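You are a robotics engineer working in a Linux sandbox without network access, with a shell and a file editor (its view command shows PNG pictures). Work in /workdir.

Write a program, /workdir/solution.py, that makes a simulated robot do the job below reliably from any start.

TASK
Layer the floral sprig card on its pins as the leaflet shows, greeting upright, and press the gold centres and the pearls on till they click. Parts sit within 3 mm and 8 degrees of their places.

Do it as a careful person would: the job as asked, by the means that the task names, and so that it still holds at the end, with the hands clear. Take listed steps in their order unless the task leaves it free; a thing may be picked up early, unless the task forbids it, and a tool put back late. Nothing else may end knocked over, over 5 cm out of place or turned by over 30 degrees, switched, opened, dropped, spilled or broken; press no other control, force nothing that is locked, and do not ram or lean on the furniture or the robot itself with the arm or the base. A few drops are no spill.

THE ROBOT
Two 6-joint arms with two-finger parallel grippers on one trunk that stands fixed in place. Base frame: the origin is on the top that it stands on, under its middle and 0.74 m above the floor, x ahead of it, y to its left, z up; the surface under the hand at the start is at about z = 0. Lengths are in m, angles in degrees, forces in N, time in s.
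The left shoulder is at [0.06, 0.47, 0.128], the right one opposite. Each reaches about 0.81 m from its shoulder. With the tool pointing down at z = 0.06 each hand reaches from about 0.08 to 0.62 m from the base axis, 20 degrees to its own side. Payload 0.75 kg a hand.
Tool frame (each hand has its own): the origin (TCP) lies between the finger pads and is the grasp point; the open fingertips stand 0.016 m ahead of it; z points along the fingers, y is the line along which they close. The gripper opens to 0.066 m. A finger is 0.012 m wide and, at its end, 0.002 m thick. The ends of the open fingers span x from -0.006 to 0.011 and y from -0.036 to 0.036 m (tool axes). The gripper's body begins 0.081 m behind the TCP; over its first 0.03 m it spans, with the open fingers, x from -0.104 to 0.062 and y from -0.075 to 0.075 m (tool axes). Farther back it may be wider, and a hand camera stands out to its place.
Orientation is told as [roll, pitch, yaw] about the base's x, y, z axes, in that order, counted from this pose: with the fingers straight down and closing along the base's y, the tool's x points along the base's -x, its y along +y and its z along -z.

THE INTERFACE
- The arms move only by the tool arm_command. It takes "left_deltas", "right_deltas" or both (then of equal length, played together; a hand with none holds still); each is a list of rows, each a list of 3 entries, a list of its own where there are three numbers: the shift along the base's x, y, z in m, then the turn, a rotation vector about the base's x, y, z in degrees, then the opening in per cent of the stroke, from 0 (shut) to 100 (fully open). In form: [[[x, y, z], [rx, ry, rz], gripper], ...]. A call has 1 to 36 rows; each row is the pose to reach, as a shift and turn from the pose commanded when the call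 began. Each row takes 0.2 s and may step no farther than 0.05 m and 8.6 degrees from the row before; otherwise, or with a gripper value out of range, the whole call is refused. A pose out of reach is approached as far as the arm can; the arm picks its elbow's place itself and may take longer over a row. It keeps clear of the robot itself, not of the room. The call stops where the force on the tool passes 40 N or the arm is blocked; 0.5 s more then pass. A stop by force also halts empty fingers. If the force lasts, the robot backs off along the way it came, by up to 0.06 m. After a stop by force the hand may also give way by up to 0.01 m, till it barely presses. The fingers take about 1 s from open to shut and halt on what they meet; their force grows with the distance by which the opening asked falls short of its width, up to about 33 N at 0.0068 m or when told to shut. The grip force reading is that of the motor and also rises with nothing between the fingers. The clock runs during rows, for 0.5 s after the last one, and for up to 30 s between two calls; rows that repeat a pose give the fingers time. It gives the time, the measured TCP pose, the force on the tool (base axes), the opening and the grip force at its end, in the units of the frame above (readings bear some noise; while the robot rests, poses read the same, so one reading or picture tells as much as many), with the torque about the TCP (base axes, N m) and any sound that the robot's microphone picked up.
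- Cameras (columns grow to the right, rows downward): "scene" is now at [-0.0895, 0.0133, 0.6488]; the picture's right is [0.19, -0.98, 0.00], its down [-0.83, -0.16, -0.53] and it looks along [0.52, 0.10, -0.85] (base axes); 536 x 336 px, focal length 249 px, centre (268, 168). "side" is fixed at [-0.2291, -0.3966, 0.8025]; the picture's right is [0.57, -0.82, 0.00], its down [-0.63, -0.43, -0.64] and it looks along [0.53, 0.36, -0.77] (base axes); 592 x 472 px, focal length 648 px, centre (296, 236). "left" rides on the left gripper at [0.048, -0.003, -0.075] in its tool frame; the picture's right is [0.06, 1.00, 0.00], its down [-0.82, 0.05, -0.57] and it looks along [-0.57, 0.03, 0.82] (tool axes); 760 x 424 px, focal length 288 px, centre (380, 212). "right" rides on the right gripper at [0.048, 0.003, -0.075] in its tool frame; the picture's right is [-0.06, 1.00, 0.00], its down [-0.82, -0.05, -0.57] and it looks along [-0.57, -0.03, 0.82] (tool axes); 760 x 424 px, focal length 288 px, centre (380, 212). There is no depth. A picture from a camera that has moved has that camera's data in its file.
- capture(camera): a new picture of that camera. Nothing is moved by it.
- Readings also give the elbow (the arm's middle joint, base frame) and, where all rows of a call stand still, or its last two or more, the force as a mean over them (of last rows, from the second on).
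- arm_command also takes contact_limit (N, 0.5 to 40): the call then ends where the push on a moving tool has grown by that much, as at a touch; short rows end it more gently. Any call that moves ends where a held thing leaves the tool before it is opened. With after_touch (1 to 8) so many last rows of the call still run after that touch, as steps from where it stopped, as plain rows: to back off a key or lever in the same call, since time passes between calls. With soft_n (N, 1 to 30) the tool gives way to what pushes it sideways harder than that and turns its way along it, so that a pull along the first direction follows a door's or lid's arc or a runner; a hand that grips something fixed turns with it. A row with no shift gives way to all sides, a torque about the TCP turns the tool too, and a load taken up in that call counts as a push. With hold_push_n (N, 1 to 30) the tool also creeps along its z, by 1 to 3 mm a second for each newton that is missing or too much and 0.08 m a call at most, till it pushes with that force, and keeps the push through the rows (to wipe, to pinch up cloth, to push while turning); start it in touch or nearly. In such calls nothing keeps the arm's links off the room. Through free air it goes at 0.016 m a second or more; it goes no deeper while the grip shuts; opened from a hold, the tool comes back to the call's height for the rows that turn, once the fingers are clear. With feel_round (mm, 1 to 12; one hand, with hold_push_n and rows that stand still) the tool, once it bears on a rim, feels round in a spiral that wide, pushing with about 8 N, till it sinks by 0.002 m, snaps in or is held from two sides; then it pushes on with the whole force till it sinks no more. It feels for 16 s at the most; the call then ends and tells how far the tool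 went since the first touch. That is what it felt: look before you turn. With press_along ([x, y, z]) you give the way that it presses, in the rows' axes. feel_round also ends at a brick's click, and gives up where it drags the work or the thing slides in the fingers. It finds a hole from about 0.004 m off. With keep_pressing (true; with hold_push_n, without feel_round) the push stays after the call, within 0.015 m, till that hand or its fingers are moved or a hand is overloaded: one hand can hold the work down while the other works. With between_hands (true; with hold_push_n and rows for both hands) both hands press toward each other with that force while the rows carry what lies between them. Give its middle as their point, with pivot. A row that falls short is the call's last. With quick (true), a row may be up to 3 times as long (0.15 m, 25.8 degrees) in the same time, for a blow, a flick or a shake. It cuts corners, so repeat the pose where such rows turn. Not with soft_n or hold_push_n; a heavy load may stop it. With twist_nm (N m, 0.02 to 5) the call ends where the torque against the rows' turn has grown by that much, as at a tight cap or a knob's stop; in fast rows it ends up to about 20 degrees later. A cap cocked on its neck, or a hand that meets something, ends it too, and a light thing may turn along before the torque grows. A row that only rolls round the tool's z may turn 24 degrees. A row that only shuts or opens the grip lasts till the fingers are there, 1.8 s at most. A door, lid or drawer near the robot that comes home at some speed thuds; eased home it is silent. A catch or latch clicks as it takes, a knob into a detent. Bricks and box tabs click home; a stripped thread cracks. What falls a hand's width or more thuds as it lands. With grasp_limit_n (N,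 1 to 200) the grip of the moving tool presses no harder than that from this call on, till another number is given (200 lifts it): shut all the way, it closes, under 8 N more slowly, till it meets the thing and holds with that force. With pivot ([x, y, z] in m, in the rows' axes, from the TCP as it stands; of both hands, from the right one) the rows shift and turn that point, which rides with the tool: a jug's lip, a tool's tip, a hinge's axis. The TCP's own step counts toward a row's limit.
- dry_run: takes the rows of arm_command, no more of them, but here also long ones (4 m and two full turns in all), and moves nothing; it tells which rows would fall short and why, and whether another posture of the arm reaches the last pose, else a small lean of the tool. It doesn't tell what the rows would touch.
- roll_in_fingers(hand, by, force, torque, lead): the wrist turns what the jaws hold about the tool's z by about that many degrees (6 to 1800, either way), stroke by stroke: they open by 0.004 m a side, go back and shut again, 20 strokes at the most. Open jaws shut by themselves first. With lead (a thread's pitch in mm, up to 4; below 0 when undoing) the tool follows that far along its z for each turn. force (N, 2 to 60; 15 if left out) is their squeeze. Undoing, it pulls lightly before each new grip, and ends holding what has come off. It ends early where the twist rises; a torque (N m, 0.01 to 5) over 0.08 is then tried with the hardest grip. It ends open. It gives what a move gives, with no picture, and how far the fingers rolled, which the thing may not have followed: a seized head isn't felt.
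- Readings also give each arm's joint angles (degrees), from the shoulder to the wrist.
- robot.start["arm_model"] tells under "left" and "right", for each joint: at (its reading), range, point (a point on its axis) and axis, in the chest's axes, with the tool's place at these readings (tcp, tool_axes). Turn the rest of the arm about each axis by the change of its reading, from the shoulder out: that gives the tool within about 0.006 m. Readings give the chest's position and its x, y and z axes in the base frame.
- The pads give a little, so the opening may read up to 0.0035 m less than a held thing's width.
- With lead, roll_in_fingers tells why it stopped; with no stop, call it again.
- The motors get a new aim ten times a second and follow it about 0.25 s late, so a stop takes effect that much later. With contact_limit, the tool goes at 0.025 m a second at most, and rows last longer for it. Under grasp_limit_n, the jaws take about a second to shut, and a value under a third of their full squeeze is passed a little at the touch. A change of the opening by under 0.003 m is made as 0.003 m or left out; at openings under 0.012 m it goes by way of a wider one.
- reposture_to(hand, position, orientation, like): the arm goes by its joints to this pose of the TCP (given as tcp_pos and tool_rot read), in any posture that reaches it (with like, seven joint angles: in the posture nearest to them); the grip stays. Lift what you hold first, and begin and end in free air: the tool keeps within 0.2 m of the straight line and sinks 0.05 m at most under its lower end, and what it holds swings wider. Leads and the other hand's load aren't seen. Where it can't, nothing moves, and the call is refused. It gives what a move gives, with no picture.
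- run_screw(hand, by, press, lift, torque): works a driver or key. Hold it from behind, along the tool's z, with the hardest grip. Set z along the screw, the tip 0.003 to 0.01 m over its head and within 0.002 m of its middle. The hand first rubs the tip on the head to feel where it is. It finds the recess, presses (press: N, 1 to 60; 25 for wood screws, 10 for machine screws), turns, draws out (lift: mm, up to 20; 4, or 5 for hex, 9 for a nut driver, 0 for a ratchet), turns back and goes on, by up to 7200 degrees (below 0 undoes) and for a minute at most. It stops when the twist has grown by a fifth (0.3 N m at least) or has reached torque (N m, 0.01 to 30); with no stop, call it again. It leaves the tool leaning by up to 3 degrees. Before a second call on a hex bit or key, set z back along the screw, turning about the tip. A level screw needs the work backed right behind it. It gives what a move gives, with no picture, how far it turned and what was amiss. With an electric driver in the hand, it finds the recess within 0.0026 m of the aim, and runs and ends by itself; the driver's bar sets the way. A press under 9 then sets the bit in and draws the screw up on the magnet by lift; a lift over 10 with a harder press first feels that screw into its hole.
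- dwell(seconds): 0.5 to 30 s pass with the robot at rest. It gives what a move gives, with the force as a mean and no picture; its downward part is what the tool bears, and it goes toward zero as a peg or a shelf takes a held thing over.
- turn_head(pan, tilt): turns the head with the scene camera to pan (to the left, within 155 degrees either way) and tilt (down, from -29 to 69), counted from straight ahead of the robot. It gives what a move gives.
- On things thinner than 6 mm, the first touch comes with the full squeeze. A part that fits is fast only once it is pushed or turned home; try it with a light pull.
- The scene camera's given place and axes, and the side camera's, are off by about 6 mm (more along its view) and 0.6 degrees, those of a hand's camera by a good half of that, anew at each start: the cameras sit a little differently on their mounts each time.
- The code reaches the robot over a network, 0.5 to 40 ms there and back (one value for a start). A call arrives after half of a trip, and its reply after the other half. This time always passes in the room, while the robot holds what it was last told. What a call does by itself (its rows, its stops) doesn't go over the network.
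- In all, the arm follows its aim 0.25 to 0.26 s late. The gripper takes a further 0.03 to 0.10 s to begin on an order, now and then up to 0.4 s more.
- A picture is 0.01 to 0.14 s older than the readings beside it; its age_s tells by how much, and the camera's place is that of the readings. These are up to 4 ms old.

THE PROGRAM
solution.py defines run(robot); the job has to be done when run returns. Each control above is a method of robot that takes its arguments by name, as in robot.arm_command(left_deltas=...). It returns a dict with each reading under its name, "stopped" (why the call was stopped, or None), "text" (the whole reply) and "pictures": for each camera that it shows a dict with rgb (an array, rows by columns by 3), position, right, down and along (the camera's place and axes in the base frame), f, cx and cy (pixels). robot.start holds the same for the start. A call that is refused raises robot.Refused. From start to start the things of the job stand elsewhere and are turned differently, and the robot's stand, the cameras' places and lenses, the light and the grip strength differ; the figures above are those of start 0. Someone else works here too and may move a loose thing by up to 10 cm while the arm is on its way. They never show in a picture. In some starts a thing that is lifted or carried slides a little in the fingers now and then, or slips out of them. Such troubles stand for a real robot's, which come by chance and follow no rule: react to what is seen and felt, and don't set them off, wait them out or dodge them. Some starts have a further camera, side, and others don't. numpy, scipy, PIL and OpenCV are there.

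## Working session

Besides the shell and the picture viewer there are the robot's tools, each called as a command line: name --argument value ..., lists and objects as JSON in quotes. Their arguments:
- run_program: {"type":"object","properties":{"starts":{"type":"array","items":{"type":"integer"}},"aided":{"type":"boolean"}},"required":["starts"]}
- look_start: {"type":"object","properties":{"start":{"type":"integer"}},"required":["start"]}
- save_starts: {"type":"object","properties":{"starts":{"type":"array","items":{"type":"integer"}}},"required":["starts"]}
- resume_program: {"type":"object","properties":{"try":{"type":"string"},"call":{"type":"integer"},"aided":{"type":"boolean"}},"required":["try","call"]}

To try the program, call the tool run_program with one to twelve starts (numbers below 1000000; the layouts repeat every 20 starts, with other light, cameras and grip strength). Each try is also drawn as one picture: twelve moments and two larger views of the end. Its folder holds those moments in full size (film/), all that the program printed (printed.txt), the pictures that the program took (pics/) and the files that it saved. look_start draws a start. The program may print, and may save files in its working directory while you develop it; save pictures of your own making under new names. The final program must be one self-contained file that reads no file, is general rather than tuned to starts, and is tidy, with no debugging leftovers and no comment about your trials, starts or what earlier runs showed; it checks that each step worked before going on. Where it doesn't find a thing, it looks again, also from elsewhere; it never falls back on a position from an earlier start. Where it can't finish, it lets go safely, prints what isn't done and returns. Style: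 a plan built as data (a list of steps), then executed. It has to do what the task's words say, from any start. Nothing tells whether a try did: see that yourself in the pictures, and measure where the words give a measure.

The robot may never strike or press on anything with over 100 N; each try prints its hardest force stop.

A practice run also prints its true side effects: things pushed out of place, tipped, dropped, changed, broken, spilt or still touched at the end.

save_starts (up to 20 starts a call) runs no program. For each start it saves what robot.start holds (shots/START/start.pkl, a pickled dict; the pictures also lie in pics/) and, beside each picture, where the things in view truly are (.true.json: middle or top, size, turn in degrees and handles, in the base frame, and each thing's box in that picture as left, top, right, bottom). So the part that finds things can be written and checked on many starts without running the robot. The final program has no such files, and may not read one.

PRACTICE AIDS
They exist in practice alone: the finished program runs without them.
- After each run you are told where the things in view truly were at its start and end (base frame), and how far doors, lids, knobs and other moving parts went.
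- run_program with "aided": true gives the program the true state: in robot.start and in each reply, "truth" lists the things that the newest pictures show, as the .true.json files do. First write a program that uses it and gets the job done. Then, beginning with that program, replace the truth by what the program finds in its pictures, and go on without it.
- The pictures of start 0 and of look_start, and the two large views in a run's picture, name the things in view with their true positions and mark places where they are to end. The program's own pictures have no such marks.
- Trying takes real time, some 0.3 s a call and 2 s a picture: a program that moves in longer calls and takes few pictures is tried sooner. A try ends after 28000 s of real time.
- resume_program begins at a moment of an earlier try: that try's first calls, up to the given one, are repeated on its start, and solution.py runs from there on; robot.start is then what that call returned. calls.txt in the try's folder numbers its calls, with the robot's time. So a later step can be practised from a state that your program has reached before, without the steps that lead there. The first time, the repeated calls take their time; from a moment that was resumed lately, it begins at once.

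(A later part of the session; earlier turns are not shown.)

```bash
cd /workdir; cat src/d_arm*; cat src/f_panel*
```

```text
# ---------------------------------------------------------------- the arms

STROKE = 66.1
CRUISE = 62                     # the height at which the fingertips clear everything
JOINTS = [0, 1, 3, 4, 5, 6]
TIP = pose((3.3, 0, 16))        # the fingertips in the tool's frame
UPRIGHT = np.diag([-1, 1, -1])  # the tool's axes when its angles read zero
LEANS = (-42 * DEG, 30 * DEG)   # how far a hand may lean about the line along which it closes
BODY = np.array([(x, y * side, -97) for x, y in ((-107, 40), (-30, 75), (25, 75), (62, 25)) for side in (1, -1)])


def down(p, yaw):
    """The hand pointing down at p, with its camera toward yaw."""
    return pose(p, turn(z=yaw) @ np.diag([1, -1, -1]))


def clearance(hand, opening, points):
    """The least distance from the points to the fingers and the gap between them."""
    x, y, z = apply(inverse(hand), points).T
    back = np.maximum(-z, 0)
    outside = [np.maximum(x - 4.85 - 0.19 * back, -4.85 - 0.375 * back - x), abs(y) - opening / 2 - 2.14 - 0.49 * back, z]
    return np.linalg.norm(np.maximum(outside, 0), axis=0).min(initial=99)


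def camera_pose(picture):
    axes = np.transpose([picture['right'], picture['down'], picture['along']])
    return pose(1e3 * np.array(picture['position']), Rotation.from_matrix(axes).as_matrix())


class Chain:
    """An arm's kinematics, as its motors read them."""

    def __init__(self, start, side, from_base):
        model = start['arm_model'][side]
        chest = from_base @ pose(1e3 * np.array(start['chest position']), np.transpose(start['chest axes']))
        self.zero, self.range = (np.array(model[key])[JOINTS] * DEG for key in ('at', 'range'))
        self.points = apply(chest, 1e3 * np.array(model['point'])[JOINTS])
        self.axes = unit(np.array(model['axis'])[JOINTS]) @ chest[:3, :3].T
        self.sense = np.sign(self.axes[0, 2])       # the arms are mirror images
        tool = Rotation.from_matrix(np.transpose(model['tool_axes'])).as_matrix()
        self.tip = chest @ pose(1e3 * np.array(model['tcp']), tool) @ TIP

    def at(self, q):
        """The hand's pose and its Jacobian."""
        moved, points, axes = np.eye(4), [], []
        for point, axis, rot in zip(self.points, self.axes, Rotation.from_rotvec(self.axes * (q - self.zero)[:, None]).as_matrix()):
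            points.append(apply(moved, point))
            axes.append(moved[:3, :3] @ axis)
            moved = moved @ pose(point - rot @ point, rot)
        hand = moved @ self.tip
        return hand, np.c_[np.cross(axes, hand[:3, 3] - points), axes].T


def solve(kinematics, goal, q):
    """Joint angles near q that give the goal, or None."""
    scale = np.array([1, 1, 1, 200, 200, 200])
    for _ in range(40):
        hand, jacobian = kinematics(q)
        error, jacobian = difference(goal, hand) * scale, jacobian * scale[:, None]
        if abs(error).max() < 0.005:
            return q
        step = np.linalg.solve(jacobian.T @ jacobian + 0.1 * np.eye(6), jacobian.T @ error)
        q = q + step / max(1, abs(step).max() / 0.3)
    return None


class Errors:
    """How far the hand truly lies from its reading: a Gaussian process over the joint angles."""
    FIXED = np.square(np.r_[[2 * DEG] * 6, [2 * DEG] * 6, [1.5] * 3, [0.5 * DEG] * 3, 10, 10, 2, 0.2 * DEG, 0.2 * DEG, DEG])

    def __init__(self):
        self.angles, self.rows, self.values = np.zeros((0, 6)), np.zeros((0, 6, 24)), np.zeros(0)
        self.gram, self.inverse, self.weights = np.zeros((0, 0)), np.zeros((0, 0)), np.zeros((0, 24))

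    @staticmethod
    def basis(hand, jacobian):
        """The effect of joint offsets, of sag, and of offsets of the tool and of the card."""
        weight_arm = jacobian[2] - np.cross(jacobian[3:].T, 120 * hand[:3, 2])[:, 2]
        card = np.eye(6)
        card[:3, 3:] = np.cross(np.eye(3), hand[:3, 3]).T
        return np.c_[jacobian, jacobian * weight_arm / [400, 400, 300, 80, 80, 80], np.kron(np.eye(2), hand[:3, :3]), card]

    def kernel(self, q, angles, ages):
        apart = np.linalg.norm((angles - q) * [1, 1, 1, 1, 1, 0.5], axis=1)
        local = (0.5 * DEG) ** 2 * np.exp(-0.5 * (apart / 0.7) ** 2) + (0.08 * DEG) ** 2 * np.exp(-apart / 0.4)
        local += (0.03 * DEG) ** 2 * np.exp(-ages / 2)
        return self.FIXED + local[:, None] * (np.arange(24) < 6)

    def links(self, q, age):
        return self.kernel(q, self.angles, np.arange(len(self.angles))[::-1] + age)

    def mean(self, q, basis):
        return basis @ np.sum(self.links(q, 0) * self.weights, axis=0)

    def doubt(self, q, basis):
        shared = (self.rows * self.links(q, 1)[:, None]).reshape(-1, 24) @ basis.T
        return basis * self.kernel(q, q[None], np.zeros(1)) @ basis.T - shared.T @ self.inverse @ shared

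    def learn(self, q, basis, error, twist, before, after):
        """Takes in a fit that moved the estimate by twist, to error, and narrowed its doubt from before to after."""
        gains, axes = np.linalg.eigh(np.linalg.inv(after) - np.linalg.inv(before))
        roots = np.sqrt(np.maximum(gains, 1e-4))
        rows = roots[:, None] * axes.T @ basis
        value = roots * (axes.T @ error) + axes.T @ np.linalg.solve(before, twist) / roots
        shared = (self.rows * self.links(q, 1)[:, None]).reshape(-1, 24) @ rows.T
        own = rows * self.kernel(q, q[None], np.zeros(1)) @ rows.T + np.eye(6)
        self.gram = np.block([[self.gram, shared], [shared.T, own]])
        self.angles, self.values = np.vstack([self.angles, q]), np.r_[self.values, value]
        self.rows = np.concatenate([self.rows, rows[None]])
        self.inverse = np.linalg.inv(self.gram)
        self.weights = np.einsum('nij,ni->nj', self.rows, np.linalg.solve(self.gram, self.values).reshape(-1, 6))


class Arm:
    """Moves a hand to true poses, through the friction in its joints."""
    # How far the command leads a joint that turns backward, and one that turns forward, at 500 mm of reach.
    LEADS = np.array([[-0.14, -1.9, -0.8, -0.2, -0.2, -0.15], [0.18, -0.35, -0.1, 0.35, 0.4, 0.2]]) * DEG
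    LEAD_RANGE = np.array([0.25, 0.7, 0.5, 0.6, 0.6, 0.3]) * DEG
    SHAKE = np.array([0.8, -0.8, 0.5, -0.4, 0]) * DEG       # leaves a wrist joint in the middle of its play
    STIFFNESS = np.array([43, 265, 227, 10, 37, 10])        # N m for each radian
    BENT = np.where(np.arange(6) == 2, 25 * DEG, -np.inf)   # keeps the elbow on its side of the stretched arm
    WRIST = np.isin(np.arange(6), (3, 4))
    FINE = ([3, 4, 5], [1, 3, 4, 5], [1, 2, 3, 4, 5], [0, 1, 2, 3, 4, 5])

    def __init__(self, robot, side, from_base):
        self.robot, self.side, self.from_base = robot, side, from_base
        self.chain, self.errors = Chain(robot.start, side, from_base), Errors()
        self.leads = self.sure_leads = self.LEADS       # as now learnt, and as learnt while not adrift
        self.read(robot.start)
        self.order, self.asked = self.q, STROKE         # commanded angles and opening
        self.adrift = True                              # whether the commanded pose is known only roughly
        self.mount = self.grey = None                   # the camera in the hand's frame; its colour cast
        self.held = self.grip = self.grip_doubt = None  # the thing in the fingers; its pose in the hand's frame
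        self.squash = 1.0                               # the share of its width that the fingers leave it
        self.origin = self.first_grip = None            # the hand's pose and the grip when it took the thing
        self.misses = 0                                 # how often it has missed the pins with this grip
        self.clicked = False                            # whether a click was heard in one of its moves

    def read(self, reply):
        rot = Rotation.from_euler('xyz', reply[f'{self.side}_tool_rot'], degrees=True).as_matrix() @ UPRIGHT
        tip = self.from_base @ pose(1e3 * np.array(reply[f'{self.side}_tcp_pos']), rot) @ TIP
        angles = np.array(reply[f'{self.side}_joint angles'])[JOINTS] * DEG
        solved = solve(self.chain.at, tip, angles)
        self.q = angles if solved is None else solved
        self.opening = 1e3 * reply[f'{self.side}_width']

    def truly(self, q):
        """The hand's true pose at these readings, and its Jacobian."""
        hand, jacobian = self.chain.at(q)
        return nudged(hand, self.errors.mean(q, Errors.basis(hand, jacobian))), jacobian

    @property
    def hand(self):
        return self.truly(self.q)[0]

    def take(self, thing):
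        """Notes that the thing has left its place in this hand."""
        self.held, self.first_grip, self.misses, thing.placed = thing, self.grip, 0, False

    def carried(self):
        """The held thing as it now is in the fingers."""
        hand = self.hand
        shape = self.held.shape.gripped(unit(self.grip[1, :3] * [1, 1, 0]), self.squash)
        return replace(self.held, shape=shape, pose=hand @ self.grip, doubt=turned_doubt(self.grip_doubt, hand[:3, :3]))

    def note_grip(self, thing):
        """Takes the held thing to be where this copy of it is."""
        hand = self.hand
        self.grip, self.grip_doubt = inverse(hand) @ thing.pose, turned_doubt(thing.doubt, hand[:3, :3].T)

    def doubt(self):
        return self.errors.doubt(self.q, Errors.basis(*self.chain.at(self.q)))

    def learn(self, hand, twist, before, after):
        read, jacobian = self.chain.at(self.q)
        self.errors.learn(self.q, Errors.basis(read, jacobian), difference(hand, read), twist, before, after)

    def posture(self, goal):
        """Joint angles for the goal that keep well within the arm's range, or None."""
        out = (goal[:3, 3] - 216 * goal[:3, 2] - self.chain.points[0])[:2]
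        waist = np.arctan2(-out[0], out[1])
        roll = wrapped(waist - np.arctan2(goal[0, 0], -goal[1, 0]))
        q = solve(self.truly, goal, np.array([self.chain.sense * waist, 20 * DEG, 80 * DEG, 0, 80 * DEG, self.chain.sense * roll]))
        if q is None:
            return None
        q[5] = wrapped(q[5])
        low, high = self.chain.range.T + np.array([[8, 8, 22, 8, 8, 12], [-8, -6, -15, -8, -6, -12]]) * DEG
        return q if np.all((low < q) & (q < high)) else None

    def strain(self, hand, opening=0, obstacles=np.zeros((0, 3))):
        """How awkward this pose is."""
        body = apply(hand, BODY)
        ahead, aside, _ = apply(inverse(self.from_base), body).T
        to_mast = np.maximum(ahead, abs(aside) - 40).min()
        q = self.posture(raised(hand, 70 - hand[2, 3])) if body[:, 2].min() > 30 and to_mast > 15 else None
        if q is None:
            return np.inf
        to_leaflet = np.min(215 + 0.45 * body[:, 2] - body[:, 1])
        return (25 * ramp(q[2], 58 * DEG, 22 * DEG) ** 2 + 0.2 * abs(q[5]) + 10 * ramp(to_leaflet, 12, -10)
                + 20 * ramp(to_mast, 40, 15)
                + 10 * ramp(clearance(hand, opening, obstacles), 7, 0) ** 2 + 40 * hand[2, 1] ** 2)

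    def tool(self, q):
        """The TCP's pose in the base frame, as it is read at these angles."""
        return inverse(self.from_base) @ self.chain.at(q)[0] @ inverse(TIP)

    def load(self, q):
        """By how much the arm's weight scales the leads."""
        reach = np.linalg.norm((apply(self.chain.at(q)[0], (0, 0, -150)) - self.chain.points[0])[:2]) / 500
        return np.array([[1, reach, (1 + reach) / 2, 1, 1, 1], np.ones(6)])

    def eased(self):
        """Commanded angles at which friction surely holds each joint where it is."""
        low, high = self.leads * self.load(self.q)
        return self.q + np.clip(self.order - self.q, 0.7 * low + 0.3 * high, 0.3 * low + 0.7 * high)

    def note_leads(self, ways, shaken=False):
        """Learns from the lead that is left after each joint was sent the given way or was shaken."""
        misses = (self.order - self.q) / self.load(self.q) - self.leads
        leads = self.leads + 0.4 * np.clip(misses, -0.5 * DEG, 0.5 * DEG) * np.array([ways < 0, ways > 0]) * ~self.WRIST
        leads += 0.4 * np.clip(misses.mean(axis=0), -DEG, DEG) * shaken
        self.leads = self.LEADS + np.clip(leads - self.LEADS, -self.LEAD_RANGE, self.LEAD_RANGE)
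        self.leads[0] = np.minimum(self.leads[0], self.leads[1] - 0.15 * DEG)
        if not self.adrift:
            self.sure_leads = self.leads

    def anchor(self):
        """Sets the commanded pose outright, as rows only shift it. The hand must be in free air."""
        if not self.adrift:
            return
        self.leads = self.sure_leads
        order = self.eased()
        tool = self.tool(order)
        with suppress(self.robot.Refused):
            self.read(self.robot.reposture_to(
                hand=self.side, position=(tool[:3, 3] / 1e3).tolist(), like=np.insert(order / DEG, 2, 0).tolist(),
                orientation=Rotation.from_matrix(tool[:3, :3] @ UPRIGHT).as_euler('xyz', degrees=True).tolist()))
            self.order, self.adrift = order, False

    def send(self, orders, openings=None, **options):
        """Plays rows of commanded joint angles, with one opening or with one for each row."""
        openings = np.broadcast_to(self.asked if openings is None else np.clip(openings, 0, STROKE), len(orders))
        start = self.tool(self.order)
        deltas = [difference(self.tool(q), start) for q in orders]
        rows = [[(d[:3] / 1e3).tolist(), (d[3:] / DEG).tolist(), 100 * float(w) / STROKE] for d, w in zip(deltas, openings)]
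        try:
            reply = self.robot.arm_command(**{f'{self.side}_deltas': rows}, **options)
        except self.robot.Refused as refusal:
            raise Trouble(f'the {self.side} arm refused a move: {refusal}') from None
        before = self.q
        self.read(reply)
        heard = str(reply.get('heard'))
        self.clicked |= 'click' in heard or 'snap' in heard
        if 'crack' in heard:
            print(f'Something cracked at the {self.side} hand and may be spoilt.')
        self.order, self.asked = orders[-1], openings[-1]
        stop = reply['stopped'] or 'out of reach' * ('out of reach' in reply['text'])
        if stop:        # the command is now the pose at the stop, from which the arm has since sagged
            self.order, self.adrift = before if abs(self.q - before).max() < 1.5 * DEG else self.q, True
            raise Trouble(f'the {self.side} arm was stopped: {stop}')

    def follow(self, poses, openings=None):
        """Goes through poses that lie close together, one in each row."""
        q, lead, orders = self.q, self.order - self.q, []
        for goal in poses:
            before, q = q, solve(self.truly, goal, np.maximum(q, self.BENT))
            if q is None or np.any((q < self.chain.range[:, 0]) | (q > self.chain.range[:, 1])):
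                raise OutOfReach(f'the {self.side} arm cannot reach {goal[:3, 3].round()}')
            low, high = self.leads * self.load(q)
            lead = np.clip(lead + 10 * (q - before), low, high)
            orders.append(q + lead)
        openings = np.broadcast_to(self.asked if openings is None else openings, len(orders))
        orders, openings = orders + orders[-1:], np.r_[openings, openings[-1]]
        for k in range(0, len(orders), 36):
            self.send(orders[k:k + 36], openings[k:k + 36])
        self.note_leads(1.0 * (lead >= high) - (lead <= low))

    def line(self, start, goal, speed):
        """Poses along the straight line to the goal, with the hand turned the way that its joints allow."""
        first, last = self.posture(start), self.posture(goal)
        yaw, swing = wrapped(np.arctan2(goal[1, 0], goal[0, 0]) - np.arctan2(start[1, 0], start[0, 0])), 0
        if first is not None and last is not None and max(abs(first[3]), abs(last[3])) < 1:
            by_joints = self.chain.sense * (last - first) @ [1, 0, 0, 0, 0, -1]
            yaw, swing = by_joints + wrapped(yaw - by_joints), abs(last - first).max()
        way = difference(goal, pose(start[:3, 3], turn(z=yaw) @ start[:3, :3]))
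        turning = max(abs(yaw) + np.linalg.norm(way[3:]), swing)
        count = int(1.25 * max(np.linalg.norm(way[:3]) / speed, turning / (6.5 * DEG))) + 2
        pace = np.minimum(np.minimum(np.arange(count) + 1.5, np.arange(count)[::-1] + 0.5), max(1, count / 6))
        return [pose(start[:3, 3] + share * way[:3], turn(z=(share - 1) * yaw) @ turn(*share * way[3:]) @ turn(z=yaw) @ start[:3, :3])
                for share in np.cumsum(pace) / pace.sum()]

    def arc(self, start, goal, speed):
        """Poses along the joints' shortest way to the goal, lifted where that would dip."""
        first, last = self.posture(start), self.posture(goal)
        if first is None or last is None:
            return self.line(start, goal, speed)
        poses = [self.truly(q)[0] for q in np.linspace(first, last, int(abs(last - first).sum() / (4.5 * DEG)) + 3)[1:]]
        return [raised(hand, max(0, min(start[2, 3], goal[2, 3]) - hand[2, 3])) for hand in poses]

    def travel(self, *goals, opening=None, speed=36):
        """Goes through the goals, along straight lines if it can, to within a few millimetres."""
        legs = list(zip((self.hand, *goals), goals))
        try:
            self.follow([hand for leg in legs for hand in self.line(*leg, speed)], opening)
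        except OutOfReach:
            self.follow([hand for leg in legs for hand in self.arc(*leg, speed)], opening)

    def carry(self, goal, opening=None):
        """Goes to the goal over the top of everything."""
        if self.adrift and self.hand[2, 3] < 44:
            self.travel(raised(self.hand, CRUISE - self.hand[2, 3]))
        self.anchor()
        ways = [raised(end, CRUISE - end[2, 3]) for end in (self.hand, goal) if end[2, 3] < CRUISE - 8]
        self.travel(*ways, goal, opening=opening)

    def settle(self, goal, tolerance, point=(0, 0, 0), tries=8, stride=np.inf, shake=True):
        """Brings a point of the hand to where the goal puts it, moving as few joints as will do.

        The tolerance holds for the place across and in height (mm), and for lean and yaw (degrees).
        No step changes the height by more than the stride. Returns whether the tolerance was met.
        """
        scale, gaps = np.repeat(tolerance, [2, 1, 2, 1]) * [1, 1, 1, DEG, DEG, DEG], []
        for attempt in range(tries + 1):
            hand, jacobian = self.truly(self.q)
            jacobian[:3] += np.cross(jacobian[3:].T, hand[:3, :3] @ point).T
            error, jacobian = difference(goal @ pose(point), hand @ pose(point)) / scale, jacobian / scale[:, None]
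            met = max(np.hypot(*error[:2]), np.hypot(*error[3:5]), abs(error[2]), abs(error[5])) < 1
            gaps.append(np.linalg.norm((error * scale)[:3]))
            if gaps[-1] > min(gaps) + 8:
                self.adrift = True
                raise Trouble(f'the {self.side} arm drifts off')
            if met or attempt == tries:
                return met
            error[2] = np.clip(error[2], -stride / scale[2], stride / scale[2])
            for joints in self.FINE:
                step, firm = np.zeros(6), np.array([3, 3, 1, 1, 1, 1])
                step[joints] = np.linalg.lstsq(jacobian[:, joints] * firm[:, None], error * firm, rcond=None)[0]
                left = error - jacobian @ step
                if max(np.hypot(*left[3:5]), abs(left).max()) < 0.85:
                    break
            step *= np.linalg.norm(jacobian * step, axis=0) > 0.4
            self.shift(step / max(1, abs(step).max() / (3 * DEG)), shake)

    def shift(self, step, shake=False):
        """Turns joints by small angles; those with none are eased so that friction holds them."""
        low, high = self.leads * self.load(self.q)
        shaken = self.WRIST & (step != 0) & shake
        lead = np.where(shaken, (low + high) / 2, np.where(step > 0, high, low))
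        first, last = (np.where(step != 0, self.q + lead + share * step, self.eased()) for share in (0.5, 1))
        orders = np.array([first] + [last] * (4 if shaken.any() else 1))
        self.send(orders + np.outer(self.SHAKE[:len(orders)], shaken))
        self.note_leads(np.sign(step), shaken)

    def lift(self, height):
        """Rises straight up in small steps, as is needed to come off a pin. Returns whether the hand followed."""
        goal = raised(self.hand, height)
        self.settle(goal, (2, 2.5, 3, 3), stride=3.5, tries=3 + int(height / 3), shake=False)
        return goal[2, 3] - self.hand[2, 3] < max(2.5, height / 2)

    def rise(self, point):
        """The hand's twist that comes of raising a point of it by 1 mm with the shoulder alone."""
        hand, jacobian = self.truly(self.q)
        gain = (jacobian[:3, 1] + np.cross(jacobian[3:, 1], hand[:3, :3] @ point))[2]
        return jacobian[:, 1] / gain, 1 / gain

    def swung(self, goal, height, point):
        """The pose at that height above the goal from which the shoulder alone brings the hand to it."""
        return nudged(goal, self.rise(point)[0] * height)

    def swing(self, height, point):
        """Changes the height by the shoulder alone, which keeps the hand on a sure arc."""
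        self.shift(np.eye(6)[1] * height * self.rise(point)[1])

    def push(self, start, force):
        """Presses straight down with about that force from the angles at the start."""
        torque = -force * self.truly(start)[1][2] / 1e3
        low, high = self.leads * self.load(start)
        order = start + np.interp(torque, (-1, 1), (0, 1)) * (high - low) + low + torque / self.STIFFNESS
        self.send(np.linspace(self.order, order, 5)[[1, 2, 3, 4, 4]])

    def fingers(self, opening):
        self.send([self.eased()] * 3, opening)

    def squeeze(self, force, opening=0):
        """Shuts the fingers to that opening, but with no more than that force."""
        for _ in range(5):
            before = self.opening
            with suppress(Trouble):     # a part that gives way is reported as having left the fingers
                self.send([self.eased()] * 4, opening, grasp_limit_n=force)
                if before - self.opening < 0.3:
                    break


# ---------------------------------------------------------------- the panel

HALF_PANEL = 82.3
WATCH = down((-45, -12, 125), -90 * DEG)


def under_edge(frame, edge, slope, opening):
    """The right hand, sloping down to the left, with an edge (x, z in the frame) on its lower finger."""
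    slope = slope * DEG
    x, z = edge - 13 * np.array([np.cos(slope), np.sin(slope)]) + opening / 2 * np.array([-np.sin(slope), np.cos(slope)])
    return frame @ pose((x, 0, z), turn(y=np.pi / 2 - slope)) @ down((0, 0, 0), -90 * DEG)


def take_panel(bench, panel):
    """Lifts the panel's right edge with one finger until the fingers can shut on its faces."""
    arm, helper = bench.arms['right'], bench.arms['left']
    bench.make_way(helper)
    helper.carry(down(panel.pose[:3, 3] + [30, -10, 90], -90 * DEG))
    panel.placed = False
    find_again(bench, helper, panel)
    bench.park(helper)

    def hand(out, up, slope, opening):
        edge = apply(panel.pose, (HALF_PANEL, 0, 0))
        return under_edge(pose(edge, turn(z=heading(panel.pose))), np.array([out, up]), slope, opening)

    arm.travel(hand(60, 60, 50, 40), opening=40)
    bench.look(arm)
    arm.travel(hand(20, 25, 50, 40), speed=25)
    bench.look(arm)
    arm.travel(hand(17, 7, 50, 40))
    if not bench.look(arm).matches[panel].good(0.3):
        raise Trouble('it is not where it was')
    arm.settle(hand(15, 1.5, 50, 40), (2.5, 1, 2, 3), stride=4, shake=False)
    arm.follow([hand(out, 1.5, 50, 40) for out in np.linspace(13, 0, 6)])
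    begin = min(2 * HALF_PANEL * panel.pose[2, 0], 50)
    heights, shares = np.linspace(begin + 3, 56, 24), np.linspace(0, 1, 24)
    slopes, openings = 50 - 26 * shares, 40 - 24 * shares
    inward = 14 * (heights ** 2 - begin ** 2) / 57 ** 2
    arm.follow([hand(-i, h - begin, s, w) for i, h, s, w in zip(inward, heights, slopes, openings)], openings)
    openings = np.linspace(14, 2, 7)
    arm.follow([hand(-inward[-1], 56 - begin, 24, w) for w in openings], openings)
    arm.squeeze(20)
    if not 0.3 < arm.opening < 4:
        raise Trouble('the fingers missed it')
    flat = inverse(under_edge(np.eye(4), np.array([HALF_PANEL, 0]), 0, 2))
    arm.grip, arm.grip_doubt, arm.squash, arm.origin, bench.ring = flat, spread(3, 3, 2, 2), 1.0, arm.hand, None
    arm.take(panel)
    arm.travel(raised(arm.hand, 45), speed=15)


def thread_panel(bench, panel):
    """Sets the sloping panel on its first pin, while the left hand's camera watches."""
    arm, helper = bench.arms['right'], bench.arms['left']
    *pin, top = PINS['pink']

    def goal(height):
        return pose((*pin, height), turn(y=-20.5 * DEG)) @ pose(-panel.shape.holes[0]) @ inverse(arm.grip)

    def hole():
        return apply(arm.grip, panel.shape.holes[0])

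    def check(depth=-np.inf):
        if not bench.look(helper, arm).matches[panel].good():
            raise Trouble('it does not show in the fingers')
        x, y, z = apply(arm.hand, hole()) - PINS['pink']
        if depth > 0 and (np.hypot(x, y) > 2 or z > -depth):
            raise Trouble('it missed its pin')

    arm.travel(goal(top + 38), goal(top + 20), speed=15)
    helper.travel(WATCH)
    for height, tolerance in ((10, (1.5, 2, 1.5, 0.8)), (3, (0.7, 1, 1.5, 0.6)), (3, (0.6, 1, 1.5, 0.6))):
        check()
        arm.settle(arm.swung(goal(top - 1), height + 1, hole()), tolerance, hole())
    check()
    arm.swing(top - 4 - apply(arm.hand, hole())[2], hole())
    check()
    arm.settle(goal(29), (1.5, 1, 2, 1), hole(), stride=3, tries=7, shake=False)
    check(depth=3.5)


def lower_panel(bench):
    """Lets the panel's right edge down on the lower finger, and draws the finger out."""
    arm = bench.arms['right']
    arm.held = None
    angles = np.linspace(20.5, 5, 26)
    edges = [(PINS['pink'][0] - 39.3 * np.cos(a) + 2 * HALF_PANEL * np.cos(a), CARD_TOP + 2 * HALF_PANEL * np.sin(a)) for a in angles * DEG]
    slopes, openings = np.interp(angles, (5, 20.5), (50, 20.5)), np.interp(angles, (5, 19, 20.5), (40, 14, 8))
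    arm.follow([under_edge(np.eye(4), np.array(e), s, w) for e, s, w in zip(edges, slopes, openings)], openings)
    arm.follow([under_edge(np.eye(4), np.add(edges[-1], (out, 0)), 50, 40) for out in np.linspace(2, 20, 10)])
    arm.travel(raised(arm.hand, 50), speed=15)


def lay_panel(bench, step, panel):
    helper = bench.arms['left']
    if hangs(step, panel):
        ease_down(bench, step, panel)
    else:
        if bench.arms['right'].held is not panel:
            take_panel(bench, panel)
        thread_panel(bench, panel)
        panel.pose, panel.slack, panel.placed = step.target(panel), (2, 2), True
        bench.rough.add(panel)
        lower_panel(bench)
    bench.park(bench.arms['right'])
    helper.carry(down((0, -5, 75), -90 * DEG))
    bench.ring = printed_ring(verify(bench, helper, panel, step.target(panel)))
```

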